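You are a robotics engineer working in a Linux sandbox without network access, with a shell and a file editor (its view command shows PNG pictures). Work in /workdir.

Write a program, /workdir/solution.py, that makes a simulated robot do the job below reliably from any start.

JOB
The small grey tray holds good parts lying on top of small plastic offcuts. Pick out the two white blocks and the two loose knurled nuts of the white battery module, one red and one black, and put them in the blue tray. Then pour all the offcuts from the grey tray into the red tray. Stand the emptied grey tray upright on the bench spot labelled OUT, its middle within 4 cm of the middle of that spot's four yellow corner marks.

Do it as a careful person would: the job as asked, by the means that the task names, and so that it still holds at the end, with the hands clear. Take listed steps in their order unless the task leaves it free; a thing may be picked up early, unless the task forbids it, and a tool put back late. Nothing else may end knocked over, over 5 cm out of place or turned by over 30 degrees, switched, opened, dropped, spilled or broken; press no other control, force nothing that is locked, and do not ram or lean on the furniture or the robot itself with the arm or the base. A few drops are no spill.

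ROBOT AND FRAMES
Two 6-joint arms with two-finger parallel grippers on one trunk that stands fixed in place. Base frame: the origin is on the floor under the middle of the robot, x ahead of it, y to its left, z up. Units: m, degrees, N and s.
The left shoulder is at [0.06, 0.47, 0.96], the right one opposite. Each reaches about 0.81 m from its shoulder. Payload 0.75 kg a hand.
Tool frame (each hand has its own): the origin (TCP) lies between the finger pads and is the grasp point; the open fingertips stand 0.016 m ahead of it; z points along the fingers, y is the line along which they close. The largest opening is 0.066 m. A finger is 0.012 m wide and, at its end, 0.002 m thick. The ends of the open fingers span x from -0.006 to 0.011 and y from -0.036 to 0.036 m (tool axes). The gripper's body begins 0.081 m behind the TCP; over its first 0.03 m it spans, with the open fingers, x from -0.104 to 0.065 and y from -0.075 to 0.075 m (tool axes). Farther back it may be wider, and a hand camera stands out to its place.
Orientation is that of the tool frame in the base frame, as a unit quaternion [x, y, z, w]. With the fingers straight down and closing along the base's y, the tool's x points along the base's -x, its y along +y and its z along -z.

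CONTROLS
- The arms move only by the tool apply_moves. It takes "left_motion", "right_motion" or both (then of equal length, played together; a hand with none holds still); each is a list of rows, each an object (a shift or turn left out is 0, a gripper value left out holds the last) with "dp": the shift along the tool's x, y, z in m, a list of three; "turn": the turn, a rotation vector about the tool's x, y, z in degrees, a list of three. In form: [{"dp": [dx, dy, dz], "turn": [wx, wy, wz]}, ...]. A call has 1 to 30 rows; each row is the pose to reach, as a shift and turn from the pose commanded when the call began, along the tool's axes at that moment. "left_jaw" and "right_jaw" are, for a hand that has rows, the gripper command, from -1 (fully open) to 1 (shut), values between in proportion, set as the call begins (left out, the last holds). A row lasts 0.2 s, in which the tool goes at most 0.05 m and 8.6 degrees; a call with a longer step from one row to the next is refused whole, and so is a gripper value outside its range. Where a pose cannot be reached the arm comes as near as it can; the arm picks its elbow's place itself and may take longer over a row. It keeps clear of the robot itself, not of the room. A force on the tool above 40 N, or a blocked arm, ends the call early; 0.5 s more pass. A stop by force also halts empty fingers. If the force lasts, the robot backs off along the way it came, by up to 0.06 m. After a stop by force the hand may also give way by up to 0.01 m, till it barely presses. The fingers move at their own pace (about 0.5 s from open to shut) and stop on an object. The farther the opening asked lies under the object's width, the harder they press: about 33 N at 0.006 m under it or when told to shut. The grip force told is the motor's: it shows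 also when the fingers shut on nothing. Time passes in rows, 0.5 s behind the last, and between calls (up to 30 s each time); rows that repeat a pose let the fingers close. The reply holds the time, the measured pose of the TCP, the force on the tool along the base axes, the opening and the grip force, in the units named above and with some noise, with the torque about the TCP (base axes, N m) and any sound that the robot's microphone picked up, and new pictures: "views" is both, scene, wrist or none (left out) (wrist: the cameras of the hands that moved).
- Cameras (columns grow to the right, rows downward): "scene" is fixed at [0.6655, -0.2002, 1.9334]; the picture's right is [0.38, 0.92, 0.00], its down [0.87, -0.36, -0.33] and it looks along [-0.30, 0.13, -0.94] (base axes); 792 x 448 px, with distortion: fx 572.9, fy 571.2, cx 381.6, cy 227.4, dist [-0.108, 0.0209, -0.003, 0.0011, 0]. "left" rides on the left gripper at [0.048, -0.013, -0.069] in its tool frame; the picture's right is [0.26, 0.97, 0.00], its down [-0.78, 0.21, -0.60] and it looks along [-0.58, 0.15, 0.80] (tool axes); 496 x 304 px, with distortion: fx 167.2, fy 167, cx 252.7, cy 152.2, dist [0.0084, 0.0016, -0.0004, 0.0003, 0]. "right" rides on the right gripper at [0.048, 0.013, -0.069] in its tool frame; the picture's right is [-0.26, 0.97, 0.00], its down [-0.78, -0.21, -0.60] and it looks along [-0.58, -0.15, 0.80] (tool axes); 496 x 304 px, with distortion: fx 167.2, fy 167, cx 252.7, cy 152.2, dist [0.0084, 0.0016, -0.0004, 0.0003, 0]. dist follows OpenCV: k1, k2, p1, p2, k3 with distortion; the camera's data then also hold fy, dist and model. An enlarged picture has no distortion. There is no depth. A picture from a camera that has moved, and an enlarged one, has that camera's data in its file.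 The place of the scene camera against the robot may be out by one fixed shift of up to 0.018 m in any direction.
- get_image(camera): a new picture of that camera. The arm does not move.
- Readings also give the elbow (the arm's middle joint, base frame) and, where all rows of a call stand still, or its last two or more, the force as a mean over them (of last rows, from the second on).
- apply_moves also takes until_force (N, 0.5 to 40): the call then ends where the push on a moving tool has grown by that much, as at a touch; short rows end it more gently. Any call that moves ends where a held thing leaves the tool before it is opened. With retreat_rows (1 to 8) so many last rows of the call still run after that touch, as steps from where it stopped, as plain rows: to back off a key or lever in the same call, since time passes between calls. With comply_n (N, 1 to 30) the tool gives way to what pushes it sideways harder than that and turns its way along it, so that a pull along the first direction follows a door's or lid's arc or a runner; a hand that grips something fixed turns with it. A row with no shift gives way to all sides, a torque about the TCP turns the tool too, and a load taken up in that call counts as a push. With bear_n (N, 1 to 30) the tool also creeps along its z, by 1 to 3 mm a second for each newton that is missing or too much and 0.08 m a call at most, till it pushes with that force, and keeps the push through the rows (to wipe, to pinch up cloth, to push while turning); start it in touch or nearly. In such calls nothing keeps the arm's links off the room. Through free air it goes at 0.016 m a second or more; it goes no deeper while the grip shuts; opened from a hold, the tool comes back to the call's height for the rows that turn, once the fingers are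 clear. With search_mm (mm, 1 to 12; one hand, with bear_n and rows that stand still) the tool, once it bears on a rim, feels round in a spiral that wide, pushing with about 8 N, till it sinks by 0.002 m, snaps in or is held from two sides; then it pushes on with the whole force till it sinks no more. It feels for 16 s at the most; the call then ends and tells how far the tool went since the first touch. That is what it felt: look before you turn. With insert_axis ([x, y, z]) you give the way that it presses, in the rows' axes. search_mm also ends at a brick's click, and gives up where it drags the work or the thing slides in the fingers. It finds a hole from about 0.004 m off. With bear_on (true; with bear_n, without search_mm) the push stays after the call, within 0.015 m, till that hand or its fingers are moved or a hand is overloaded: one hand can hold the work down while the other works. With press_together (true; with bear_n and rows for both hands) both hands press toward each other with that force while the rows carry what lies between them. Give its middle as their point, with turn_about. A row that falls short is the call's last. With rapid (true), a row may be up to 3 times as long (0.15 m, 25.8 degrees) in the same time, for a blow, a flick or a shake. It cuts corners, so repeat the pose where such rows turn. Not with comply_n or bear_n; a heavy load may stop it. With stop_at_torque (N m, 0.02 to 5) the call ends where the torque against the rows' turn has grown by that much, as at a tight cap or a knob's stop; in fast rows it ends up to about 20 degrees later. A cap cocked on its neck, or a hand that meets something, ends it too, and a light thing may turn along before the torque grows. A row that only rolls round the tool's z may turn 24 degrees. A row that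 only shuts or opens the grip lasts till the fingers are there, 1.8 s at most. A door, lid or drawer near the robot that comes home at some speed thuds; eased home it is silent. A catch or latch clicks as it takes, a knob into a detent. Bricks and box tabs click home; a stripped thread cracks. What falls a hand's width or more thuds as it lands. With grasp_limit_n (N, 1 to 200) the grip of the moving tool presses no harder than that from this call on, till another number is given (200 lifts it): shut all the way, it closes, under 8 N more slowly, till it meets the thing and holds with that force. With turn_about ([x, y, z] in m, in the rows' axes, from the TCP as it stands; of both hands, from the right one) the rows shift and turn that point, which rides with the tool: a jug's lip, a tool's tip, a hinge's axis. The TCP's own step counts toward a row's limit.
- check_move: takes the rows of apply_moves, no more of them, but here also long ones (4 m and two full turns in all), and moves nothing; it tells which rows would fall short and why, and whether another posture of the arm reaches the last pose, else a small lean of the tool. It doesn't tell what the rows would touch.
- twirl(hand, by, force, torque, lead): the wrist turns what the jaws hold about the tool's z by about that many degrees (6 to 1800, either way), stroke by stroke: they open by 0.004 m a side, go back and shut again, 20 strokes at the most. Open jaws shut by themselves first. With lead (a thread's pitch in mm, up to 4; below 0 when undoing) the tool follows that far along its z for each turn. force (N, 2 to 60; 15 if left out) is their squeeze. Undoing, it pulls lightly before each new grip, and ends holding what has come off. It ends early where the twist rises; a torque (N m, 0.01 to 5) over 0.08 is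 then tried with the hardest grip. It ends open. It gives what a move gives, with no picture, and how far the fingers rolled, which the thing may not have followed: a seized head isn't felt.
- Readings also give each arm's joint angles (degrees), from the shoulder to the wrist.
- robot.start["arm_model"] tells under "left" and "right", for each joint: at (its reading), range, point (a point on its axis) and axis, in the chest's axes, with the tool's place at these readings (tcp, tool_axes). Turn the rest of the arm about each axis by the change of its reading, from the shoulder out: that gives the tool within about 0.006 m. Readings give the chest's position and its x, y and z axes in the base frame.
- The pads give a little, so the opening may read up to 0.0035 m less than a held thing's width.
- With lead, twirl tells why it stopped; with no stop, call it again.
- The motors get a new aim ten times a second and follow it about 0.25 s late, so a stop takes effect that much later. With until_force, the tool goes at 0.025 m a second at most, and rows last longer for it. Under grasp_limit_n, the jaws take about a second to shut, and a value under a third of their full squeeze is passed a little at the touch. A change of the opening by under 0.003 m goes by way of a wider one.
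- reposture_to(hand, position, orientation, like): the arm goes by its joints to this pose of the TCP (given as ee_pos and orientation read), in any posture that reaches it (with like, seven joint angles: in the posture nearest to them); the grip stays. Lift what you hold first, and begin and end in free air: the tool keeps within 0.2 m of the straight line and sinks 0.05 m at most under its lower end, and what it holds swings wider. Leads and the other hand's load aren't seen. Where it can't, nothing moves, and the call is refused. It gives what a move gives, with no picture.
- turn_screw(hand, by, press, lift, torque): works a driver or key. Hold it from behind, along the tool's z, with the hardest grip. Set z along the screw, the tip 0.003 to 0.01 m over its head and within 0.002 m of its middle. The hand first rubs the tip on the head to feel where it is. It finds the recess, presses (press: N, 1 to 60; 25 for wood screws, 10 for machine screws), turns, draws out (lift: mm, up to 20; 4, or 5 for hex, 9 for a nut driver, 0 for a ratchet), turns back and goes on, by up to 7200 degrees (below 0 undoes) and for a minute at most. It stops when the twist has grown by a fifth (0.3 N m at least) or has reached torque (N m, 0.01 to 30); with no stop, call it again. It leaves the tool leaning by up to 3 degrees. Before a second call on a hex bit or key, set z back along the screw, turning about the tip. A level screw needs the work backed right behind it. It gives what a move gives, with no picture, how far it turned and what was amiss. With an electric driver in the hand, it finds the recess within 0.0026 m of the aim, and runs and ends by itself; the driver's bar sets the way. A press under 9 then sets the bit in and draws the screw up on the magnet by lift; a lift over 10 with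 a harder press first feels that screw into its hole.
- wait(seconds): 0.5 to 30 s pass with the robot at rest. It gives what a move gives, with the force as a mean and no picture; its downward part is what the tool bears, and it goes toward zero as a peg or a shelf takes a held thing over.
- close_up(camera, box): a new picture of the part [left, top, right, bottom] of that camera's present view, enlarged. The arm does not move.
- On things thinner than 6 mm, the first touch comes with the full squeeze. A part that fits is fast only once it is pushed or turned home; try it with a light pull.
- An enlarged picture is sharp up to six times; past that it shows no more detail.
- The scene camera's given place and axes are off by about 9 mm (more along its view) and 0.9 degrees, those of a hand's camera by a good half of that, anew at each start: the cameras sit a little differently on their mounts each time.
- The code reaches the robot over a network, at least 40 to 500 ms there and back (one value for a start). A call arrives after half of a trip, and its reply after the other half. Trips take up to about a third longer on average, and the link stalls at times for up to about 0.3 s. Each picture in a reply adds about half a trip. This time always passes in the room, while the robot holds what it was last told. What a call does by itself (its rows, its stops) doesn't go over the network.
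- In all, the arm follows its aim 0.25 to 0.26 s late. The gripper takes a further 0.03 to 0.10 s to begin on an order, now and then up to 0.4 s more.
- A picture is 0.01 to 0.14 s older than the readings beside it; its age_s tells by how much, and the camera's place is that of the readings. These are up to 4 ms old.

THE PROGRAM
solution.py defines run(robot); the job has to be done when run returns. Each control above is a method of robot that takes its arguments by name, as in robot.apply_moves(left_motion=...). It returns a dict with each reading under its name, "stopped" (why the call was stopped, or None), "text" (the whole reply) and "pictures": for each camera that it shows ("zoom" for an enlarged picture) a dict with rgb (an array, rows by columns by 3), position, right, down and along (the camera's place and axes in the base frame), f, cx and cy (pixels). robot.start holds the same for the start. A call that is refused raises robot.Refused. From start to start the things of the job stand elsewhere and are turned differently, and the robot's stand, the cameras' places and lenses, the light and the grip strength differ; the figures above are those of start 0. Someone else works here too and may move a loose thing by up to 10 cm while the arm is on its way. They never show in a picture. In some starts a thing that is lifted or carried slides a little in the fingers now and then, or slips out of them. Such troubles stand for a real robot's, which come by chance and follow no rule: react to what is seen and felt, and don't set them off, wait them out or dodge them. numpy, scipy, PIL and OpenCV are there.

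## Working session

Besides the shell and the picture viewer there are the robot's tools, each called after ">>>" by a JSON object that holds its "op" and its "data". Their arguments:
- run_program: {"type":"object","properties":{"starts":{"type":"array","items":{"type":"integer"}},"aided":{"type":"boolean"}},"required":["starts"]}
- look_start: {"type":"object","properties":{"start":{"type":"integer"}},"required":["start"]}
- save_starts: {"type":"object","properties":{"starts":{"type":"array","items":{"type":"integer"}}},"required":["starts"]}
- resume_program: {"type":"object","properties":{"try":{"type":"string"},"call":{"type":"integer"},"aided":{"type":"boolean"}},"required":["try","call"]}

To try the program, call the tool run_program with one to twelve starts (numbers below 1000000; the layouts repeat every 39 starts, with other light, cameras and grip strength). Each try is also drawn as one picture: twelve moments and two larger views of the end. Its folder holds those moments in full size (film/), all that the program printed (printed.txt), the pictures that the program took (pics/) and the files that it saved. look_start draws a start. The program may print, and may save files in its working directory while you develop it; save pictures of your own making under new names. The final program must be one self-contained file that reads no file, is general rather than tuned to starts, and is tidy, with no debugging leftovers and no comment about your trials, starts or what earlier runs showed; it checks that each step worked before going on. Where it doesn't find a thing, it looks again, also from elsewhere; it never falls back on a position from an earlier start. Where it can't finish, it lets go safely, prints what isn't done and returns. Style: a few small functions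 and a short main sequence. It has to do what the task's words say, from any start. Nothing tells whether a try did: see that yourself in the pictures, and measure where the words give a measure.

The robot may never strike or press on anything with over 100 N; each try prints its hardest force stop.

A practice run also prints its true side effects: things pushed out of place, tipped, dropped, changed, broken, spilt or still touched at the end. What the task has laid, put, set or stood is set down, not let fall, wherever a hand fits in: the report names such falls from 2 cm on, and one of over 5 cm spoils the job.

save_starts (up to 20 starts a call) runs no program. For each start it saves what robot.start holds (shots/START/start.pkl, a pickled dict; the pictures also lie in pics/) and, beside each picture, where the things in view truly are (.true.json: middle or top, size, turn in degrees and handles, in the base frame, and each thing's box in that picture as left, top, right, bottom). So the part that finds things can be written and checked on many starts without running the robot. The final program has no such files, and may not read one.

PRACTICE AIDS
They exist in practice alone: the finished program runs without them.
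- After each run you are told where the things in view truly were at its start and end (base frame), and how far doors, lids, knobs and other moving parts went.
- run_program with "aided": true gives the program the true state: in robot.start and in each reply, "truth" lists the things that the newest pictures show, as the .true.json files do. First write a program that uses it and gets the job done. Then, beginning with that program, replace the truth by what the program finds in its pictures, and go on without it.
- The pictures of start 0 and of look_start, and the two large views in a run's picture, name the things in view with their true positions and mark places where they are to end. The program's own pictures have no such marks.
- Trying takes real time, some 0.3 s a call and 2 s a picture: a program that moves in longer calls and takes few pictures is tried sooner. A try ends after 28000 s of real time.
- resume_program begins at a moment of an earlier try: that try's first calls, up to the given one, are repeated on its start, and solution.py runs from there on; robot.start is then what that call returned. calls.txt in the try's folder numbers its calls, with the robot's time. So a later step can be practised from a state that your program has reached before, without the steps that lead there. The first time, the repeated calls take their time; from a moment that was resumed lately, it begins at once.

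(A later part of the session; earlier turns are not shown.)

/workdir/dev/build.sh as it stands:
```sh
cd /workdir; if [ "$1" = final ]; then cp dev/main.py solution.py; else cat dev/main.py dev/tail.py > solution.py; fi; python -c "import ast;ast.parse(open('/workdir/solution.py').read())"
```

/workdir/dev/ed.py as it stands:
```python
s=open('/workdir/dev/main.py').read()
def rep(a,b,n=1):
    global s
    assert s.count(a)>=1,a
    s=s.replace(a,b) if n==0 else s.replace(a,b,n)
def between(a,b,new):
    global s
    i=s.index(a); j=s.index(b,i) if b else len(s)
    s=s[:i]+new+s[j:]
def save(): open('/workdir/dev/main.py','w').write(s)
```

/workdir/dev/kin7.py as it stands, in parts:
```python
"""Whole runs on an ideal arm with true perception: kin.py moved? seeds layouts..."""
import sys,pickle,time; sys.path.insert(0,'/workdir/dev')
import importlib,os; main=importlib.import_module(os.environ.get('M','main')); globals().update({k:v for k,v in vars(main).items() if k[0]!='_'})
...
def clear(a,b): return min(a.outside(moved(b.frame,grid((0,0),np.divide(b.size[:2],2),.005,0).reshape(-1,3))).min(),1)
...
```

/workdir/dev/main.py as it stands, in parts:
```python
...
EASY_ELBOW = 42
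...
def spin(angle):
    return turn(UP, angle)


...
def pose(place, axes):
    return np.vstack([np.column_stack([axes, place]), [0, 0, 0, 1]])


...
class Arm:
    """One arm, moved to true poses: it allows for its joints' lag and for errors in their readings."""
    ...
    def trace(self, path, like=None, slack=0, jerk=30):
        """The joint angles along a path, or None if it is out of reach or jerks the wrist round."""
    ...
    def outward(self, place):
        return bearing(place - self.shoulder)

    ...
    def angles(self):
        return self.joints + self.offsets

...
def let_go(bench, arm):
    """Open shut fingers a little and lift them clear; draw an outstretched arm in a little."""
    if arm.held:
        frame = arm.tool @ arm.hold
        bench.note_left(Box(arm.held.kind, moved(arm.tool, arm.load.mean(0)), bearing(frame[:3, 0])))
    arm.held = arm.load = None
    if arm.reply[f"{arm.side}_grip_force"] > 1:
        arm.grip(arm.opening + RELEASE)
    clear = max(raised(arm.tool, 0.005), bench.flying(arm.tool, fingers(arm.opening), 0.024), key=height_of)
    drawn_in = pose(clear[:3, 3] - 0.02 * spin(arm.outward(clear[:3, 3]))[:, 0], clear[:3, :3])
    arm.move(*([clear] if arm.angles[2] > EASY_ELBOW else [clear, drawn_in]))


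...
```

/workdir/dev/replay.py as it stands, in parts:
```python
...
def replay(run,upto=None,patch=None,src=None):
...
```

```bash
cd /workdir; awk '{split($1,a,"#"); if (a[2]>=22 && a[2]<=33) print}' runs/056_start146/log.txt | cut -c1-150; grep -n -i "trouble\|reach" runs/056_start146/log.txt | cut -c1-200
```

```text
#22 36s move [466.2 114.  960.9] h-90 t20 err [-0.8 -0.4 -0.7] [-0.3  0.2 -0.2] F[-2  1 -8] w25.0 
#22 36s plan_drop [576.9 -63.4 915.2] h-46 t50 
#23 39s move [576.9 -63.4 945.2] h-46 t50 err [-2.1  1.3 -4.2] [ 0.3  0.9 -0.2] F[-20  22  -2] w25.0 
#24 39s fit_tray blue[ 546.4 -138.1]89 off [ 1.   0.  -0.2 -2.3  1.6  4.4] 
#25 40s move [580.  -66.3 922.2] h-47 t50 err [ 1.2 -0.2  1.3] [-0.1 -0.4 -0. ] F[-21  21  -1] w25.0 
#26 42s move [580.  -66.3 915.2] h-47 t50 err [ 0.5  0.3 -2.8] [ 0.   0.2 -0.1] F[ 7 -9  7] w25.0 
#27 43s grip 36.0 -> 36.0 [580.5 -66.1 911. ] h-47 t50 
#27 move TROUBLE a move is out of reach
#27 let_go TROUBLE a move is out of reach
#27 move TROUBLE a move is out of reach
#27 let_go TROUBLE a move is out of reach
#28 47s move [ 472.6   -2.6 1040.7] h-94 t40 err [ 1.7 -0.1 -0.2] [0.3 0.4 0.1] F[ 17 -18   3] w66.0 
#29 47s fit_tray blue[ 544.6 -138.5]90 off [ 1.1  0.1 -0.1 -2.5  1.3  4.3] 
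#30 47s fit_tray blue[ 545.7 -139.5]90 off [ 1.  -0.   0.2 -2.5  1.   4.4] 
#30 47s find_parts block[579.8 -65.2]-45 
#31 51s move [465.7 147.6 980. ] h-116 t0 err [ 0.4 -2.3  3. ] [-0.4 -0.3  0.2] F[-19  15  -7] w66.0 
#32 51s fit_tray grey[466.7 149.1]89 off [ 1.2 -0.3  0.1 -2.9  1.1  4.8] 
#33 51s fit_tray grey[466.6 149.1]89 off [ 1.1 -0.2  0.1 -2.8  1.1  4.8] 
#33 51s find_parts block[466.4 180.9]-90 
#33 51s find_parts red nut[482.1 146.3]-90 
#33 51s find_parts black nut[451.2 148.4]0 
#33 51s plan_grasp [466.4 181.9 912.9] h-90 t20 o31 
33:#27 move TROUBLE a move is out of reach
34:#27 let_go TROUBLE a move is out of reach
35:#27 move TROUBLE a move is out of reach
36:#27 let_go TROUBLE a move is out of reach
```

```bash
cd /workdir/dev; python3 - <<'E'
from ed import *
rep('''    drawn_in = pose(clear[:3, 3] - 0.02 * spin(arm.outward(clear[:3, 3]))[:, 0], clear[:3, :3])
    arm.move(*([clear] if arm.angles[2] > EASY_ELBOW else [clear, drawn_in]))
''','''    if arm.angles[2] > EASY_ELBOW:
        return arm.move(clear)
    drawn_in = pose(clear[:3, 3] - 0.02 * spin(arm.outward(clear[:3, 3]))[:, 0], clear[:3, :3])
    arm.move(*([clear, drawn_in] if arm.trace([clear], arm.angles, slack=2) else [drawn_in]))
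''')
save()
E
cat > u15.py <<'E'
import sys; sys.path.insert(0,'/workdir/dev')
from replay import *
def patch(M,r):
    mv=M.Arm.move
    def move(a,*p,**k):
        if r.i==27: print('move',[ (t[:3,3]*1e3).round().tolist() for t in p])
        return mv(a,*p,**k)
    M.Arm.move=move
replay('056_start146',28,patch,src='/workdir/dev/main.py')
E
python3 u15.py; (M=main timeout 500 python3 kin7.py none 0:1 $(seq 0 19) > k1.txt &  M=main timeout 500 python3 kin7.py none 0:1 $(seq 20 38) > k2.txt; wait); cat k1.txt k2.txt | awk '{printf "%s:%s/%s%s  ",$2,$4,$6,$7}'; echo; cp main.py main_v13.py; cd ..; sh dev/build.sh final; cmp solution.py dev/main.py && echo same; awk 'length>115{print FILENAME": "FNR}' solution.py
```

```text
move [[567.0, -52.0, 945.0]]
0:18/20  1:16/35  2:13/30  3:15/10  4:12/40  5:15/35  6:15/30  7:12/10  8:13/25  9:12/30  10:19/40  11:8/35  12:16/15  13:19/35  14:13/25  15:12/35  16:12/40  17:12/20  18:15/15  19:18/35  20:15/25  21:16/30  22:17/35  23:13/25  24:14/40  25:13/30  26:14/25  27:18/15  28:15/10  29:5/45  30:6/30  31:15/15  32:15/15  33:15/25  34:13/30  35:16/15  36:18/35  37:13/20  38:13/10  
same
```

>>> {"op": "run_program", "data": {"starts": [187,188,189,190,191,192,193,194,195,196,197,198]}}

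```text
start 187: the program ran to its end; ended at 185 s after 123 calls; force stops 0; side effects: none; picture: runs/057_start187/film.png
truly, at the start (base frame, m): spacer block middle [0.42, 0.066, 0.9], turned 90.0 degrees; busbar tray top [0.37, -0.097, 0.884], turned 98.0 degrees; spacer block middle [0.42, 0.135, 0.898], turned 89.0 degrees; knurled terminal nut middle [0.436, 0.098, 0.894], turned 89.0 degrees; knurled terminal nut middle [0.404, 0.099, 0.894], turned 92.0 degrees; scrap tray middle [0.42, 0.1, 0.9], turned 90.0 degrees; reject tray middle [0.392, 0.352, 0.9], turned 119.0 degrees; plastic offcut middle [0.435, 0.075, 0.887], turned 90.0 degrees; plastic offcut middle [0.435, 0.12, 0.887], turned 110.0 degrees; plastic offcut middle [0.405, 0.075, 0.887], turned 130.0 degrees; plastic offcut middle [0.405, 0.12, 0.887], turned 150.0 degrees; outfeed spot top [0.64, 0.13, 0.88], turned 90.0 degrees; sponge middle [0.6, -0.375, 0.896]; busbar tray middle [0.37, -0.097, 0.89], turned 98.0 degrees; knurled terminal nut middle [0.604, 0.4, 0.946], turned -87.0 degrees; battery module middle [0.571, -0.214, 0.913], turned 58.0 degrees
truly, at the end (base frame, m): spacer block middle [0.394, -0.049, 0.894], turned 125.0 degrees; busbar tray top [0.37, -0.098, 0.884], turned 98.0 degrees; spacer block middle [0.365, -0.084, 0.893], turned 119.0 degrees; knurled terminal nut middle [0.325, -0.042, 0.891], turned 34.0 degrees; knurled terminal nut middle [0.359, -0.019, 0.891], turned 35.0 degrees; scrap tray middle [0.639, 0.122, 0.9], turned 91.0 degrees; reject tray middle [0.392, 0.352, 0.9], turned 119.0 degrees; plastic offcut middle [0.372, 0.257, 0.895], turned -123.0 degrees; plastic offcut middle [0.339, 0.3, 0.895], turned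 -152.0 degrees; plastic offcut middle [0.334, 0.361, 0.887], turned -101.0 degrees; plastic offcut middle [0.387, 0.236, 0.887], turned -3.0 degrees; outfeed spot top [0.64, 0.13, 0.88], turned 90.0 degrees; knurled terminal nut middle [0.596, 0.54, 0.946], turned -87.0 degrees
truly, parts that move: test button slides from 0 (shut) to 3 (open) mm: -0 at the start, -0 to -0 on the way, -0 at the end; probe switch turns from 0 (shut) to 90 (open) degrees: 0 at the start, 0 to 0 on the way, 0 at the end; right clamp arm turns from 0 (shut) to 85 (open) degrees: 0 at the start, 0 to 0 on the way, 0 at the end; test range dial turns from 0 (shut) to 90 (open) degrees: 0 at the start, 0 to 0 on the way, 0 at the end

start 188: the program ran to its end; ended at 197 s after 126 calls; force stops 0; side effects: none; picture: runs/057_start188/film.png
truly, at the start (base frame, m): spacer block middle [0.37, 0.116, 0.9], turned 90.0 degrees; busbar tray top [0.36, -0.108, 0.884], turned -16.0 degrees; spacer block middle [0.37, 0.185, 0.898], turned 89.0 degrees; knurled terminal nut middle [0.386, 0.148, 0.894], turned 89.0 degrees; knurled terminal nut middle [0.354, 0.149, 0.894], turned 92.0 degrees; scrap tray middle [0.37, 0.15, 0.9], turned 90.0 degrees; reject tray middle [0.388, 0.469, 0.9], turned -98.0 degrees; plastic offcut middle [0.385, 0.125, 0.887], turned 90.0 degrees; plastic offcut middle [0.385, 0.17, 0.887], turned 110.0 degrees; plastic offcut middle [0.355, 0.125, 0.887], turned 130.0 degrees; plastic offcut middle [0.355, 0.17, 0.887], turned 150.0 degrees; outfeed spot top [0.59, 0.18, 0.88], turned 90.0 degrees; knurled terminal nut middle [0.554, 0.45, 0.946], turned -87.0 degrees; sponge middle [0.55, -0.325, 0.896]; battery module middle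 [0.55, 0.52, 0.913], turned -87.0 degrees
truly, at the end (base frame, m): spacer block middle [0.371, -0.072, 0.894], turned 121.0 degrees; busbar tray top [0.36, -0.108, 0.884], turned -16.0 degrees; spacer block middle [0.287, -0.103, 0.893], turned 111.0 degrees; knurled terminal nut middle [0.33, -0.082, 0.891], turned 34.0 degrees; knurled terminal nut middle [0.299, -0.054, 0.891], turned 37.0 degrees; scrap tray middle [0.593, 0.175, 0.9], turned 91.0 degrees; reject tray middle [0.388, 0.469, 0.9], turned -98.0 degrees; plastic offcut middle [0.411, 0.492, 0.887], turned -31.0 degrees; plastic offcut middle [0.39, 0.477, 0.887], turned 50.0 degrees; plastic offcut middle [0.426, 0.513, 0.887], turned -18.0 degrees; plastic offcut middle [0.338, 0.552, 0.887], turned 123.0 degrees; outfeed spot top [0.59, 0.18, 0.88], turned 90.0 degrees; knurled terminal nut middle [0.546, 0.59, 0.946], turned -87.0 degrees; battery module middle [0.55, 0.52, 0.913], turned -87.0 degrees; knurled terminal nut middle [0.554, 0.45, 0.946], turned -87.0 degrees
truly, parts that move: test button slides from 0 (shut) to 3 (open) mm: -0 at the start, -0 to -0 on the way, -0 at the end; probe switch turns from 0 (shut) to 90 (open) degrees: 0 at the start, 0 to 0 on the way, 0 at the end; emergency stop button slides from 0 (shut) to 8 (open) mm: 0 at the start, 0 to 0 on the way, 0 at the end; test range dial turns from 0 (shut) to 90 (open) degrees: 0 at the start, 0 to 0 on the way, 0 at the end; tester power switch turns from 0 (shut) to 90 (open) degrees: 90 at the start, 90 to 90 on the way, 90 at the end; right clamp arm turns from 0 (shut) to 85 (open) degrees: 0 at the start, 0 to 0 on the way, 0 at the end

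start 189: the program ran to its end; ended at 200 s after 126 calls; force stops 0; side effects: none; picture: runs/057_start189/film.png
truly, at the start (base frame, m): spacer block middle [0.37, 0.066, 0.9], turned 90.0 degrees; busbar tray top [0.357, -0.136, 0.884], turned 121.0 degrees; spacer block middle [0.37, 0.135, 0.898], turned 89.0 degrees; knurled terminal nut middle [0.386, 0.098, 0.894], turned 89.0 degrees; knurled terminal nut middle [0.354, 0.099, 0.894], turned 92.0 degrees; scrap tray middle [0.37, 0.1, 0.9], turned 90.0 degrees; reject tray middle [0.342, 0.441, 0.9], turned -1.0 degrees; plastic offcut middle [0.385, 0.075, 0.887], turned 90.0 degrees; plastic offcut middle [0.385, 0.12, 0.887], turned 110.0 degrees; plastic offcut middle [0.355, 0.075, 0.887], turned 130.0 degrees; plastic offcut middle [0.355, 0.12, 0.887], turned 150.0 degrees; outfeed spot top [0.59, 0.13, 0.88], turned 90.0 degrees; sponge middle [0.55, -0.375, 0.896]; knurled terminal nut middle [0.554, 0.4, 0.946], turned -87.0 degrees; busbar tray middle [0.357, -0.136, 0.89], turned 121.0 degrees
truly, at the end (base frame, m): spacer block middle [0.369, -0.09, 0.894], turned 114.0 degrees; busbar tray top [0.357, -0.136, 0.884], turned 121.0 degrees; spacer block middle [0.317, -0.112, 0.893], turned 108.0 degrees; knurled terminal nut middle [0.352, -0.041, 0.891], turned 27.0 degrees; knurled terminal nut middle [0.32, -0.064, 0.891], turned 20.0 degrees; scrap tray middle [0.594, 0.122, 0.9], turned 88.0 degrees; reject tray middle [0.342, 0.441, 0.9], turned -1.0 degrees; plastic offcut middle [0.335, 0.421, 0.891], turned -63.0 degrees; plastic offcut middle [0.34, 0.471, 0.887], turned -122.0 degrees; plastic offcut middle [0.402, 0.397, 0.887], turned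 -120.0 degrees; plastic offcut middle [0.287, 0.431, 0.887], turned 175.0 degrees; outfeed spot top [0.59, 0.13, 0.88], turned 90.0 degrees; knurled terminal nut middle [0.546, 0.54, 0.946], turned -87.0 degrees; battery module middle [0.55, 0.47, 0.913], turned -87.0 degrees; knurled terminal nut middle [0.554, 0.4, 0.946], turned -87.0 degrees
truly, parts that move: test button slides from 0 (shut) to 3 (open) mm: -0 at the start, -0 to -0 on the way, -0 at the end; probe switch turns from 0 (shut) to 90 (open) degrees: 0 at the start, 0 to 0 on the way, 0 at the end; emergency stop button slides from 0 (shut) to 8 (open) mm: 0 at the start, 0 to 0 on the way, 0 at the end; test range dial turns from 0 (shut) to 90 (open) degrees: 0 at the start, 0 to 0 on the way, 0 at the end; tester power switch turns from 0 (shut) to 90 (open) degrees: 90 at the start, 90 to 90 on the way, 90 at the end; right clamp arm turns from 0 (shut) to 85 (open) degrees: 0 at the start, 0 to 0 on the way, 0 at the end

start 190: the program ran to its end; ended at 199 s after 121 calls; force stops 0; side effects: none; picture: runs/057_start190/film.png
truly, at the start (base frame, m): spacer block middle [0.42, 0.066, 0.9], turned 90.0 degrees; busbar tray top [0.439, -0.128, 0.884], turned -112.0 degrees; spacer block middle [0.42, 0.135, 0.898], turned 89.0 degrees; knurled terminal nut middle [0.436, 0.098, 0.894], turned 89.0 degrees; knurled terminal nut middle [0.404, 0.099, 0.894], turned 92.0 degrees; scrap tray middle [0.42, 0.1, 0.9], turned 90.0 degrees; reject tray middle [0.398, 0.447, 0.9], turned 118.0 degrees; plastic offcut middle [0.435, 0.075, 0.887], turned 90.0 degrees; plastic offcut middle [0.435, 0.12, 0.887], turned 110.0 degrees; plastic offcut middle [0.405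, 0.075, 0.887], turned 130.0 degrees; plastic offcut middle [0.405, 0.12, 0.887], turned 150.0 degrees; outfeed spot top [0.64, 0.13, 0.88], turned 90.0 degrees; sponge middle [0.6, -0.375, 0.896]; knurled terminal nut middle [0.604, 0.4, 0.946], turned -87.0 degrees
truly, at the end (base frame, m): spacer block middle [0.483, -0.072, 0.894], turned 135.0 degrees; busbar tray top [0.439, -0.128, 0.884], turned -112.0 degrees; spacer block middle [0.401, -0.106, 0.893], turned 123.0 degrees; knurled terminal nut middle [0.454, -0.126, 0.891], turned 36.0 degrees; knurled terminal nut middle [0.437, -0.049, 0.891], turned 46.0 degrees; scrap tray middle [0.652, 0.135, 0.9], turned 91.0 degrees; reject tray middle [0.398, 0.447, 0.9], turned 118.0 degrees; plastic offcut middle [0.391, 0.344, 0.887], turned 62.0 degrees; plastic offcut middle [0.408, 0.382, 0.887], turned 23.0 degrees; plastic offcut middle [0.354, 0.389, 0.887], turned -108.0 degrees; plastic offcut middle [0.38, 0.409, 0.887], turned 159.0 degrees; outfeed spot top [0.64, 0.13, 0.88], turned 90.0 degrees; knurled terminal nut middle [0.596, 0.54, 0.946], turned -87.0 degrees
truly, parts that move: test button slides from 0 (shut) to 3 (open) mm: -0 at the start, -0 to -0 on the way, -0 at the end; probe switch turns from 0 (shut) to 90 (open) degrees: 0 at the start, 0 to 0 on the way, 0 at the end; test range dial turns from 0 (shut) to 90 (open) degrees: 0 at the start, 0 to 0 on the way, 0 at the end; emergency stop button slides from 0 (shut) to 8 (open) mm: 0 at the start, 0 to 0 on the way, 0 at the end

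start 191: the program ran to its end; ended at 186 s after 123 calls; force stops 0; side effects: none; picture: runs/057_start191/film.png
truly, at the start (base frame, m): spacer block middle [0.37, 0.116, 0.9], turned 90.0 degrees; busbar tray top [0.332, -0.123, 0.884], turned 104.0 degrees; spacer block middle [0.37, 0.185, 0.898], turned 89.0 degrees; knurled terminal nut middle [0.386, 0.148, 0.894], turned 89.0 degrees; knurled terminal nut middle [0.354, 0.149, 0.894], turned 92.0 degrees; scrap tray middle [0.37, 0.15, 0.9], turned 90.0 degrees; reject tray middle [0.4, 0.468, 0.9], turned -93.0 degrees; plastic offcut middle [0.385, 0.125, 0.887], turned 90.0 degrees; plastic offcut middle [0.385, 0.17, 0.887], turned 110.0 degrees; plastic offcut middle [0.355, 0.125, 0.887], turned 130.0 degrees; plastic offcut middle [0.355, 0.17, 0.887], turned 150.0 degrees; outfeed spot top [0.59, 0.18, 0.88], turned 90.0 degrees; knurled terminal nut middle [0.554, 0.45, 0.946], turned -87.0 degrees; sponge middle [0.55, -0.325, 0.896]; battery module middle [0.55, 0.52, 0.913], turned -87.0 degrees; knurled terminal nut middle [0.546, 0.59, 0.946], turned -87.0 degrees
truly, at the end (base frame, m): spacer block middle [0.354, -0.078, 0.894], turned 117.0 degrees; busbar tray top [0.332, -0.123, 0.884], turned 105.0 degrees; spacer block middle [0.294, -0.128, 0.893], turned 115.0 degrees; knurled terminal nut middle [0.315, -0.049, 0.891], turned 31.0 degrees; knurled terminal nut middle [0.268, -0.055, 0.891], turned 22.0 degrees; scrap tray middle [0.591, 0.198, 0.9], turned 92.0 degrees; reject tray middle [0.4, 0.468, 0.9], turned -93.0 degrees; plastic offcut middle [0.454, 0.365, 0.887], turned -143.0 degrees; plastic offcut middle [0.366, 0.377, 0.887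], turned -54.0 degrees; plastic offcut middle [0.362, 0.399, 0.887], turned 159.0 degrees; plastic offcut middle [0.418, 0.41, 0.887], turned 160.0 degrees; outfeed spot top [0.59, 0.18, 0.88], turned 90.0 degrees; knurled terminal nut middle [0.546, 0.59, 0.946], turned -87.0 degrees; battery module middle [0.55, 0.52, 0.913], turned -87.0 degrees; knurled terminal nut middle [0.554, 0.45, 0.946], turned -87.0 degrees
truly, parts that move: test button slides from 0 (shut) to 3 (open) mm: -0 at the start, -0 to -0 on the way, -0 at the end; probe switch turns from 0 (shut) to 90 (open) degrees: 0 at the start, 0 to 0 on the way, 0 at the end; emergency stop button slides from 0 (shut) to 8 (open) mm: 0 at the start, 0 to 0 on the way, 0 at the end; test range dial turns from 0 (shut) to 90 (open) degrees: 0 at the start, 0 to 0 on the way, 0 at the end; tester power switch turns from 0 (shut) to 90 (open) degrees: 90 at the start, 90 to 90 on the way, 90 at the end

start 192: the program ran to its end; ended at 176 s after 122 calls; force stops 0; side effects: none; picture: runs/057_start192/film.png
truly, at the start (base frame, m): spacer block middle [0.47, 0.116, 0.9], turned 90.0 degrees; busbar tray top [0.448, -0.132, 0.884], turned -106.0 degrees; spacer block middle [0.47, 0.185, 0.898], turned 89.0 degrees; knurled terminal nut middle [0.486, 0.148, 0.894], turned 89.0 degrees; knurled terminal nut middle [0.454, 0.149, 0.894], turned 92.0 degrees; scrap tray middle [0.47, 0.15, 0.9], turned 90.0 degrees; reject tray middle [0.462, 0.417, 0.9], turned -67.0 degrees; plastic offcut middle [0.485, 0.125, 0.887], turned 90.0 degrees; plastic offcut middle [0.485, 0.17, 0.887], turned 110.0 degrees; plastic offcut middle [0.455, 0.125, 0.887], turned 130.0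 degrees; plastic offcut middle [0.455, 0.17, 0.887], turned 150.0 degrees; outfeed spot top [0.69, 0.18, 0.88], turned 90.0 degrees
truly, at the end (base frame, m): spacer block middle [0.493, -0.07, 0.894], turned 130.0 degrees; busbar tray top [0.448, -0.132, 0.884], turned -106.0 degrees; spacer block middle [0.413, -0.098, 0.893], turned 123.0 degrees; knurled terminal nut middle [0.471, -0.105, 0.891], turned 44.0 degrees; knurled terminal nut middle [0.437, -0.053, 0.891], turned 46.0 degrees; scrap tray middle [0.695, 0.184, 0.9], turned 81.0 degrees; reject tray middle [0.462, 0.417, 0.9], turned -68.0 degrees; plastic offcut middle [0.412, 0.514, 0.887], turned -108.0 degrees; plastic offcut middle [0.472, 0.41, 0.887], turned -179.0 degrees; plastic offcut middle [0.408, 0.493, 0.89], turned -158.0 degrees; plastic offcut middle [0.432, 0.422, 0.891], turned -139.0 degrees; outfeed spot top [0.69, 0.18, 0.88], turned 90.0 degrees
truly, parts that move: test button slides from 0 (shut) to 3 (open) mm: -0 at the start, -0 to -0 on the way, -0 at the end; probe switch turns from 0 (shut) to 90 (open) degrees: 0 at the start, 0 to 0 on the way, 0 at the end; test range dial turns from 0 (shut) to 90 (open) degrees: 0 at the start, 0 to 0 on the way, 0 at the end; emergency stop button slides from 0 (shut) to 8 (open) mm: 0 at the start, 0 to 0 on the way, 0 at the end; right clamp arm turns from 0 (shut) to 85 (open) degrees: 0 at the start, 0 to 0 on the way, 0 at the end

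start 193: the program ran to its end; ended at 181 s after 130 calls; force stops 0; side effects: none; picture: runs/057_start193/film.png
truly, at the start (base frame, m): spacer block middle [0.37, -0.284, 0.9], turned 90.0 degrees; busbar tray top [0.366, -0.463, 0.884], turned -51.0 degrees; spacer block middle [0.37, -0.215, 0.898], turned 89.0 degrees; knurled terminal nut middle [0.386, -0.252, 0.894], turned 89.0 degrees; knurled terminal nut middle [0.354, -0.251, 0.894], turned 92.0 degrees; scrap tray middle [0.37, -0.25, 0.9], turned 90.0 degrees; reject tray middle [0.365, 0.059, 0.9], turned -86.0 degrees; plastic offcut middle [0.385, -0.275, 0.887], turned 90.0 degrees; plastic offcut middle [0.385, -0.23, 0.887], turned 110.0 degrees; plastic offcut middle [0.355, -0.275, 0.887], turned 130.0 degrees; plastic offcut middle [0.355, -0.23, 0.887], turned 150.0 degrees; outfeed spot top [0.59, -0.22, 0.88], turned 90.0 degrees; busbar tray middle [0.366, -0.463, 0.89], turned -51.0 degrees; marker pen middle [0.499, 0.6, 0.889], turned 92.0 degrees; index card middle [0.56, 0.59, 0.881], turned -88.0 degrees; battery module middle [0.544, -0.534, 0.913], turned 90.0 degrees
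truly, at the end (base frame, m): spacer block middle [0.383, -0.426, 0.894], turned 7.0 degrees; busbar tray top [0.366, -0.463, 0.884], turned -51.0 degrees; spacer block middle [0.354, -0.379, 0.893], turned 17.0 degrees; knurled terminal nut middle [0.339, -0.452, 0.891], turned 93.0 degrees; knurled terminal nut middle [0.302, -0.428, 0.891], turned 99.0 degrees; scrap tray middle [0.589, -0.215, 0.9], turned 89.0 degrees; reject tray middle [0.365, 0.059, 0.9], turned -86.0 degrees; plastic offcut middle [0.338, 0.019, 0.887], turned 90.0 degrees; plastic offcut middle [0.432, -0.006, 0.887], turned 53.0 degrees; plastic offcut middle [0.366, 0.038, 0.887], turned 169.0 degrees; plastic offcut middle [0.416, 0.078, 0.887], turned 3.0 degrees; outfeed spot top [0.59, -0.22, 0.88], turned 90.0 degrees; busbar tray middle [0.366, -0.463, 0.89], turned -51.0 degrees; marker pen middle [0.499, 0.6, 0.889], turned 92.0 degrees; battery module middle [0.544, -0.534, 0.913], turned 90.0 degrees; sponge middle [0.55, -0.725, 0.896]
truly, parts that move: test button slides from 0 (shut) to 3 (open) mm: -0 at the start, -0 to -0 on the way, -0 at the end; emergency stop button slides from 0 (shut) to 8 (open) mm: 0 at the start, 0 to 0 on the way, 0 at the end; probe switch turns from 0 (shut) to 90 (open) degrees: 0 at the start, 0 to 0 on the way, 0 at the end; right clamp arm turns from 0 (shut) to 85 (open) degrees: 0 at the start, 0 to 0 on the way, 0 at the end

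start 194: the program ran to its end; ended at 209 s after 124 calls; force stops 0; side effects: none; picture: runs/057_start194/film.png
truly, at the start (base frame, m): spacer block middle [0.37, -0.084, 0.9], turned 90.0 degrees; busbar tray top [0.356, -0.221, 0.884], turned -169.0 degrees; spacer block middle [0.37, -0.015, 0.898], turned 89.0 degrees; knurled terminal nut middle [0.386, -0.052, 0.894], turned 89.0 degrees; knurled terminal nut middle [0.354, -0.051, 0.894], turned 92.0 degrees; scrap tray middle [0.37, -0.05, 0.9], turned 90.0 degrees; reject tray middle [0.338, 0.144, 0.9], turned 175.0 degrees; plastic offcut middle [0.385, -0.075, 0.887], turned 90.0 degrees; plastic offcut middle [0.385, -0.03, 0.887], turned 110.0 degrees; plastic offcut middle [0.355, -0.075, 0.887], turned 130.0 degrees; plastic offcut middle [0.355, -0.03, 0.887], turned 150.0 degrees; outfeed spot top [0.59, -0.02, 0.88], turned 90.0 degrees; busbar tray middle [0.356, -0.221, 0.89], turned -169.0 degrees; knurled terminal nut middle [0.546, 0.39, 0.946], turned -87.0 degrees; battery module middle [0.55, 0.32, 0.913], turned -87.0 degrees; knurled terminal nut middle [0.554, 0.25, 0.946], turned -87.0 degrees
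truly, at the end (base frame, m): spacer block middle [0.412, -0.172, 0.894], turned 44.0 degrees; busbar tray top [0.356, -0.221, 0.884], turned -169.0 degrees; spacer block middle [0.383, -0.204, 0.893], turned 42.0 degrees; knurled terminal nut middle [0.335, -0.184, 0.891], turned 140.0 degrees; knurled terminal nut middle [0.292, -0.201, 0.891], turned 144.0 degrees; scrap tray middle [0.593, -0.018, 0.9], turned 72.0 degrees; reject tray middle [0.338, 0.144, 0.9], turned 175.0 degrees; plastic offcut middle [0.371, 0.144, 0.887], turned -37.0 degrees; plastic offcut middle [0.309, 0.204, 0.887], turned -135.0 degrees; plastic offcut middle [0.306, 0.084, 0.887], turned 111.0 degrees; plastic offcut middle [0.326, 0.118, 0.887], turned 176.0 degrees; outfeed spot top [0.59, -0.02, 0.88], turned 90.0 degrees; sponge middle [0.55, -0.525, 0.896]; knurled terminal nut middle [0.546, 0.39, 0.946], turned -87.0 degrees
truly, parts that move: test button slides from 0 (shut) to 3 (open) mm: -0 at the start, -0 to -0 on the way, -0 at the end; right clamp arm turns from 0 (shut) to 85 (open) degrees: 0 at the start, 0 to 0 on the way, 0 at the end; probe switch turns from 0 (shut) to 90 (open) degrees: 0 at the start, 0 to 0 on the way, 0 at the end

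start 195: the program ran to its end; ended at 169 s after 120 calls; force stops 0; side effects: none; picture: runs/057_start195/film.png
truly, at the start (base frame, m): spacer block middle [0.47, 0.116, 0.9], turned 90.0 degrees; busbar tray top [0.444, -0.067, 0.884], turned 48.0 degrees; spacer block middle [0.47, 0.185, 0.898], turned 89.0 degrees; knurled terminal nut middle [0.486, 0.148, 0.894], turned 89.0 degrees; knurled terminal nut middle [0.454, 0.149, 0.894], turned 92.0 degrees; scrap tray middle [0.47, 0.15, 0.9], turned 90.0 degrees; reject tray middle [0.446, 0.347, 0.9], turned -175.0 degrees; plastic offcut middle [0.485, 0.125, 0.887], turned 90.0 degrees; plastic offcut middle [0.485, 0.17, 0.887], turned 110.0 degrees; plastic offcut middle [0.455, 0.125, 0.887], turned 130.0 degrees; plastic offcut middle [0.455, 0.17, 0.887], turned 150.0 degrees; outfeed spot top [0.69, 0.18, 0.88], turned 90.0 degrees; busbar tray middle [0.444, -0.067, 0.89], turned 48.0 degrees
truly, at the end (base frame, m): spacer block middle [0.492, -0.019, 0.894], turned 121.0 degrees; busbar tray top [0.445, -0.069, 0.884], turned 48.0 degrees; spacer block middle [0.4, -0.066, 0.893], turned 121.0 degrees; knurled terminal nut middle [0.46, 0.018, 0.891], turned 51.0 degrees; knurled terminal nut middle [0.438, -0.021, 0.891], turned 40.0 degrees; scrap tray middle [0.699, 0.168, 0.9], turned 71.0 degrees; reject tray middle [0.446, 0.347, 0.9], turned -175.0 degrees; plastic offcut middle [0.344, 0.315, 0.887], turned 68.0 degrees; plastic offcut middle [0.464, 0.397, 0.887], turned -57.0 degrees; plastic offcut middle [0.409, 0.37, 0.887], turned 168.0 degrees; plastic offcut middle [0.419, 0.382, 0.891], turned -155.0 degrees; outfeed spot top [0.69, 0.18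, 0.88], turned 90.0 degrees; knurled terminal nut middle [0.646, 0.59, 0.946], turned -87.0 degrees
truly, parts that move: test button slides from 0 (shut) to 3 (open) mm: -0 at the start, -0 to -0 on the way, -0 at the end; probe switch turns from 0 (shut) to 90 (open) degrees: 0 at the start, 0 to 0 on the way, 0 at the end; right clamp arm turns from 0 (shut) to 85 (open) degrees: 0 at the start, 0 to 0 on the way, 0 at the end

start 196: the program ran to its end; ended at 184 s after 127 calls; force stops 0; side effects: none; picture: runs/057_start196/film.png
truly, at the start (base frame, m): spacer block middle [0.42, 0.066, 0.9], turned 90.0 degrees; busbar tray top [0.439, -0.156, 0.884], turned 168.0 degrees; spacer block middle [0.42, 0.135, 0.898], turned 89.0 degrees; knurled terminal nut middle [0.436, 0.098, 0.894], turned 89.0 degrees; knurled terminal nut middle [0.404, 0.099, 0.894], turned 92.0 degrees; scrap tray middle [0.42, 0.1, 0.9], turned 90.0 degrees; reject tray middle [0.423, 0.409, 0.9], turned 91.0 degrees; plastic offcut middle [0.435, 0.075, 0.887], turned 90.0 degrees; plastic offcut middle [0.435, 0.12, 0.887], turned 110.0 degrees; plastic offcut middle [0.405, 0.075, 0.887], turned 130.0 degrees; plastic offcut middle [0.405, 0.12, 0.887], turned 150.0 degrees; outfeed spot top [0.64, 0.13, 0.88], turned 90.0 degrees; sponge middle [0.6, -0.375, 0.896]; knurled terminal nut middle [0.604, 0.4, 0.946], turned -87.0 degrees; busbar tray middle [0.439, -0.156, 0.89], turned 168.0 degrees
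truly, at the end (base frame, m): spacer block middle [0.452, -0.124, 0.894], turned 123.0 degrees; busbar tray top [0.439, -0.156, 0.884], turned 168.0 degrees; spacer block middle [0.365, -0.152, 0.893], turned 116.0 degrees; knurled terminal nut middle [0.408, -0.129, 0.891], turned 37.0 degrees; knurled terminal nut middle [0.376, -0.097, 0.891], turned 28.0 degrees; scrap tray middle [0.657, 0.132, 0.9], turned 90.0 degrees; reject tray middle [0.423, 0.409, 0.9], turned 91.0 degrees; plastic offcut middle [0.408, 0.298, 0.887], turned 16.0 degrees; plastic offcut middle [0.394, 0.312, 0.887], turned 177.0 degrees; plastic offcut middle [0.458, 0.374, 0.891], turned 36.0 degrees; plastic offcut middle [0.355, 0.31, 0.887], turned 118.0 degrees; outfeed spot top [0.64, 0.13, 0.88], turned 90.0 degrees; knurled terminal nut middle [0.596, 0.54, 0.946], turned -87.0 degrees; battery module middle [0.6, 0.47, 0.913], turned -87.0 degrees
truly, parts that move: test button slides from 0 (shut) to 3 (open) mm: -0 at the start, -0 to -0 on the way, -0 at the end; probe switch turns from 0 (shut) to 90 (open) degrees: 0 at the start, 0 to 0 on the way, 0 at the end; emergency stop button slides from 0 (shut) to 8 (open) mm: 0 at the start, 0 to 0 on the way, 0 at the end; test range dial turns from 0 (shut) to 90 (open) degrees: 0 at the start, 0 to 0 on the way, 0 at the end

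start 197: the program ran to its end; ended at 239 s after 130 calls; force stops 0; side effects: none; picture: runs/057_start197/film.png
truly, at the start (base frame, m): spacer block middle [0.42, 0.066, 0.9], turned 90.0 degrees; busbar tray top [0.426, -0.153, 0.884], turned -45.0 degrees; spacer block middle [0.42, 0.135, 0.898], turned 89.0 degrees; knurled terminal nut middle [0.436, 0.098, 0.894], turned 89.0 degrees; knurled terminal nut middle [0.404, 0.099, 0.894], turned 92.0 degrees; scrap tray middle [0.42, 0.1, 0.9], turned 90.0 degrees; reject tray middle [0.419, 0.333, 0.9], turned 82.0 degrees; plastic offcut middle [0.435, 0.075, 0.887], turned 90.0 degrees; plastic offcut middle [0.435, 0.12, 0.887], turned 110.0 degrees; plastic offcut middle [0.405, 0.075, 0.887], turned 130.0 degrees; plastic offcut middle [0.405, 0.12, 0.887], turned 150.0 degrees; outfeed spot top [0.64, 0.13, 0.88], turned 90.0 degrees; sponge middle [0.6, -0.375, 0.896]; busbar tray middle [0.426, -0.153, 0.89], turned -45.0 degrees; knurled terminal nut middle [0.604, 0.4, 0.946], turned -87.0 degrees
truly, at the end (base frame, m): spacer block middle [0.439, -0.109, 0.894], turned 123.0 degrees; busbar tray top [0.426, -0.153, 0.884], turned -45.0 degrees; spacer block middle [0.378, -0.135, 0.893], turned 117.0 degrees; knurled terminal nut middle [0.41, -0.169, 0.891], turned 38.0 degrees; knurled terminal nut middle [0.404, -0.079, 0.891], turned 29.0 degrees; scrap tray middle [0.638, 0.126, 0.9], turned 80.0 degrees; reject tray middle [0.419, 0.333, 0.9], turned 82.0 degrees; plastic offcut middle [0.428, 0.442, 0.887], turned -66.0 degrees; plastic offcut middle [0.408, 0.39, 0.887], turned -152.0 degrees; plastic offcut middle [0.358, 0.372, 0.887], turned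 120.0 degrees; plastic offcut middle [0.406, 0.344, 0.891], turned -31.0 degrees; outfeed spot top [0.64, 0.13, 0.88], turned 90.0 degrees; knurled terminal nut middle [0.596, 0.54, 0.946], turned -87.0 degrees
truly, parts that move: test button slides from 0 (shut) to 3 (open) mm: -0 at the start, -0 to -0 on the way, -0 at the end; probe switch turns from 0 (shut) to 90 (open) degrees: 0 at the start, 0 to 0 on the way, 0 at the end; emergency stop button slides from 0 (shut) to 8 (open) mm: 0 at the start, 0 to 0 on the way, 0 at the end; test range dial turns from 0 (shut) to 90 (open) degrees: 0 at the start, 0 to 0 on the way, 0 at the end; right clamp arm turns from 0 (shut) to 85 (open) degrees: 0 at the start, 0 to 0 on the way, 0 at the end

start 198: the program ran to its end; ended at 232 s after 144 calls; force stops 0; side effects: none; picture: runs/057_start198/film.png
truly, at the start (base frame, m): spacer block middle [0.42, -0.134, 0.9], turned 90.0 degrees; busbar tray top [0.413, -0.44, 0.884], turned 91.0 degrees; spacer block middle [0.42, -0.065, 0.898], turned 89.0 degrees; knurled terminal nut middle [0.436, -0.102, 0.894], turned 89.0 degrees; knurled terminal nut middle [0.404, -0.101, 0.894], turned 92.0 degrees; scrap tray middle [0.42, -0.1, 0.9], turned 90.0 degrees; reject tray middle [0.421, 0.259, 0.9], turned -88.0 degrees; plastic offcut middle [0.435, -0.125, 0.887], turned 90.0 degrees; plastic offcut middle [0.435, -0.08, 0.887], turned 110.0 degrees; plastic offcut middle [0.405, -0.125, 0.887], turned 130.0 degrees; plastic offcut middle [0.405, -0.08, 0.887], turned 150.0 degrees; outfeed spot top [0.64, -0.07, 0.88], turned 90.0 degrees; busbar tray middle [0.413, -0.44, 0.89], turned 91.0 degrees; battery module middle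 [0.6, 0.27, 0.913], turned -87.0 degrees
truly, at the end (base frame, m): spacer block middle [0.448, -0.364, 0.894], turned 15.0 degrees; busbar tray top [0.413, -0.44, 0.884], turned 91.0 degrees; spacer block middle [0.443, -0.414, 0.893], turned 7.0 degrees; knurled terminal nut middle [0.396, -0.364, 0.891], turned 108.0 degrees; knurled terminal nut middle [0.39, -0.407, 0.891], turned 100.0 degrees; scrap tray middle [0.635, -0.059, 0.9], turned 69.0 degrees; reject tray middle [0.421, 0.259, 0.9], turned -88.0 degrees; plastic offcut middle [0.358, 0.2, 0.887], turned 44.0 degrees; plastic offcut middle [0.395, 0.196, 0.887], turned -100.0 degrees; plastic offcut middle [0.468, 0.161, 0.887], turned 33.0 degrees; plastic offcut middle [0.402, 0.164, 0.887], turned 115.0 degrees; outfeed spot top [0.64, -0.07, 0.88], turned 90.0 degrees; busbar tray middle [0.413, -0.44, 0.89], turned 91.0 degrees; marker pen middle [0.549, 0.75, 0.889], turned 92.0 degrees; sponge middle [0.6, -0.575, 0.896]
truly, parts that move: test button slides from 0 (shut) to 3 (open) mm: -0 at the start, -0 to -0 on the way, -0 at the end; probe switch turns from 0 (shut) to 90 (open) degrees: 0 at the start, 0 to 0 on the way, 0 at the end; tester power switch turns from 0 (shut) to 90 (open) degrees: 90 at the start, 90 to 90 on the way, 90 at the end; right clamp arm turns from 0 (shut) to 85 (open) degrees: 0 at the start, 0 to 0 on the way, 0 at the end; emergency stop button slides from 0 (shut) to 8 (open) mm: 0 at the start, 0 to 0 on the way, 0 at the end; test range dial turns from 0 (shut) to 90 (open) degrees: 0 at the start, 0 to 0 on the way, 0 at the end; right clamp handle turns from 0 (shut) to 60 (open) degrees: -0 at the start, -0 to -0 on the way, -0 at the end
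```

```bash
cd /workdir && cmp solution.py dev/main.py; wc -l solution.py; ls runs | tail -15; ls runs/057_start198
```

```text
1408 solution.py
056_start185
056_start29
056_start68
057_start187
057_start188
057_start189
057_start190
057_start191
057_start192
057_start193
057_start194
057_start195
057_start196
057_start197
057_start198
calls.txt
film
film.png
pics
printed.txt
solution.py
```

View /workdir/runs/057_start198/film.png

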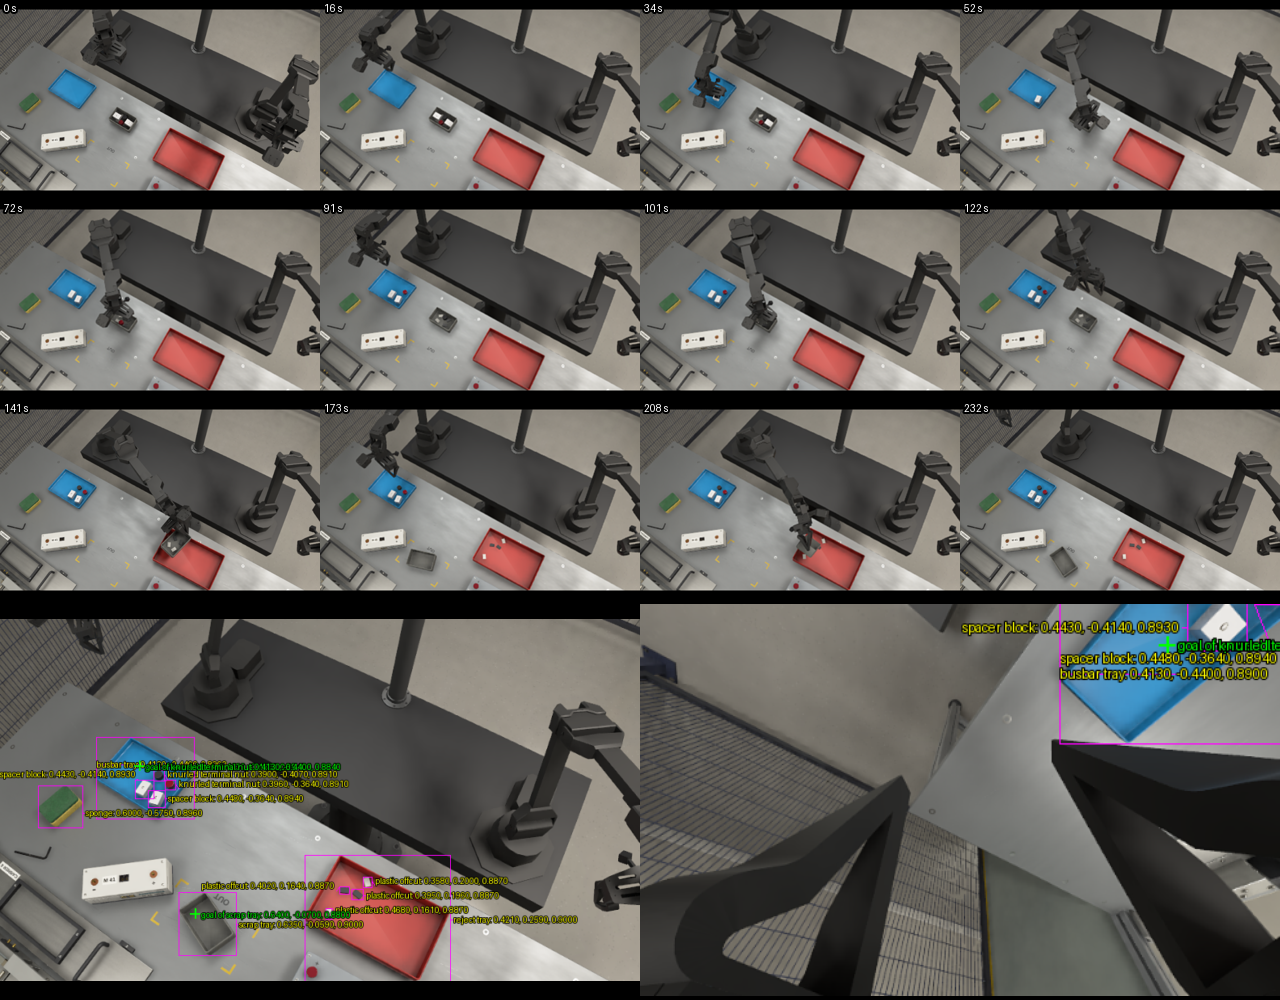

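```bash
cd /workdir && for s in 187 188 189 190 191 192 193 194 195 196 197 198; do echo "== $s"; cmp solution.py runs/057_start$s/solution.py; cat runs/057_start$s/printed.txt | tail -8; done; grep -n -i -E "open\(|pickle|\.json|truth|start ?[0-9]|trial|debug" solution.py
```

```text
== 187
== 188
== 189
== 190
== 191
== 192
== 193
== 194
== 195
== 196
== 197
== 198
```

```bash
cd /workdir && for s in 187 188 189 190 191 192 193 194 195 196 197 198; do echo "== $s $(wc -l < runs/057_start$s/calls.txt) $(tail -1 runs/057_start$s/calls.txt | cut -c1-120)"; done; ls runs/057_start198/pics | tail -60; grep -n "^def " solution.py | tail -50
```

```text
== 187 123 123 184.7 s apply_moves
== 188 126 126 197.1 s apply_moves
== 189 126 126 199.9 s apply_moves
== 190 121 121 198.9 s apply_moves
== 191 123 123 185.7 s apply_moves
== 192 122 122 175.8 s apply_moves
== 193 130 130 181.0 s apply_moves
== 194 124 124 208.7 s apply_moves
== 195 120 120 168.8 s apply_moves
== 196 127 127 183.6 s apply_moves
== 197 130 130 238.9 s apply_moves
== 198 144 144 232.2 s apply_moves
057_right.json
057_right.png
058_zoom.json
058_zoom.png
061_right.json
061_right.png
062_zoom.json
062_zoom.png
064_zoom.json
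064_zoom.png
072_zoom.json
072_zoom.png
079_right.json
079_right.png
080_zoom.json
080_zoom.png
082_right.json
082_right.png
083_zoom.json
083_zoom.png
086_zoom.json
086_zoom.png
094_zoom.json
094_zoom.png
101_right.json
101_right.png
102_zoom.json
102_zoom.png
104_right.json
104_right.png
105_zoom.json
105_zoom.png
109_right.json
109_right.png
111_right.json
111_right.png
112_zoom.json
112_zoom.png
115_zoom.json
115_zoom.png
121_scene.json
121_scene.png
135_right.json
135_right.png
136_zoom.json
136_zoom.png
140_zoom.json
140_zoom.png
144_zoom.json
144_zoom.png
150_scene.json
150_scene.png
164_right.json
164_right.png
165_zoom.json
165_zoom.png
168_zoom.json
168_zoom.png
170_scene.json
170_scene.png
392:def crossings(slopes, width):
400:def is_littered(view, tray):
407:def new_specks(view, before, least):
419:def edge_offsets(image, segments, reach):
436:def fit_edges(image, model, start, information, reaches, least):
460:def silhouette(points, eye, count=80):
474:def fit_mount(view, opening):
842:def best(options):
847:def plan_grasp(bench, arm, part, others, ways=None):
870:def rest_at(bench, arm, tray, place, others=(), gap=0, leans=None):
884:def pack(patches, shoulder, others):
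893:def plan_drop(bench, arm, to_come):
914:def plan_lean_back(bench, arm, part, heading):
925:def plan_lean_over(bench, arm, heading):
935:def plan_discard(bench, arm):
945:def pour_path(bench, hold, target, heading, rise, roll, count):
958:def plan_pour(bench, arm, tool, hold):
980:def plan_stand(bench, arm, hold):
996:def plan_pinch(bench, arm, to_pour):
1019:def travel(bench, arm, tool, opening=None):
1035:def let_go(bench, arm):
1050:def set_down(bench, arm, tool):
1056:def survey(bench, arms):
1075:def locate(bench, arm, kind, side=0):
1095:def look_closely(bench, arm, kind):
1104:def come_down(bench, arm, kind, plan, height, opening=None):
1119:def parts_in(bench, arm, kind, side=0):
1127:def tipped_parts(bench, arm):
1139:def look_again(bench, arm, part):
1154:def offcuts_left(bench, arm):
1163:def strays(bench, arm, place, kinds=GOOD_PARTS):
1175:def align(bench, arm):
1184:def calibrate_above(bench, arm, kind):
1192:def get_ready(bench, arm):
1198:def still_missing(bench, arm):
1211:def draw_out(bench, arm, part):
1226:def next_part(bench, arm, missing):
1240:def take(bench, arm, part, plan):
1254:def sort_parts(bench, arm):
1266:def tumble(bench, arm):
1281:def pinch(bench, arm, to_pour):
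1288:def pour(bench, arm):
1305:def clear_tray(bench, arm):
1324:def clear_spill(bench, arm):
1341:def withdraw(bench, arm):
1346:def put_back(bench, arm):
1358:def persist(step, bench, arm, rounds):
1373:def turn_upright(bench, arm, arms):
1384:def work(bench, arm, arms):
1399:def run(robot):
```

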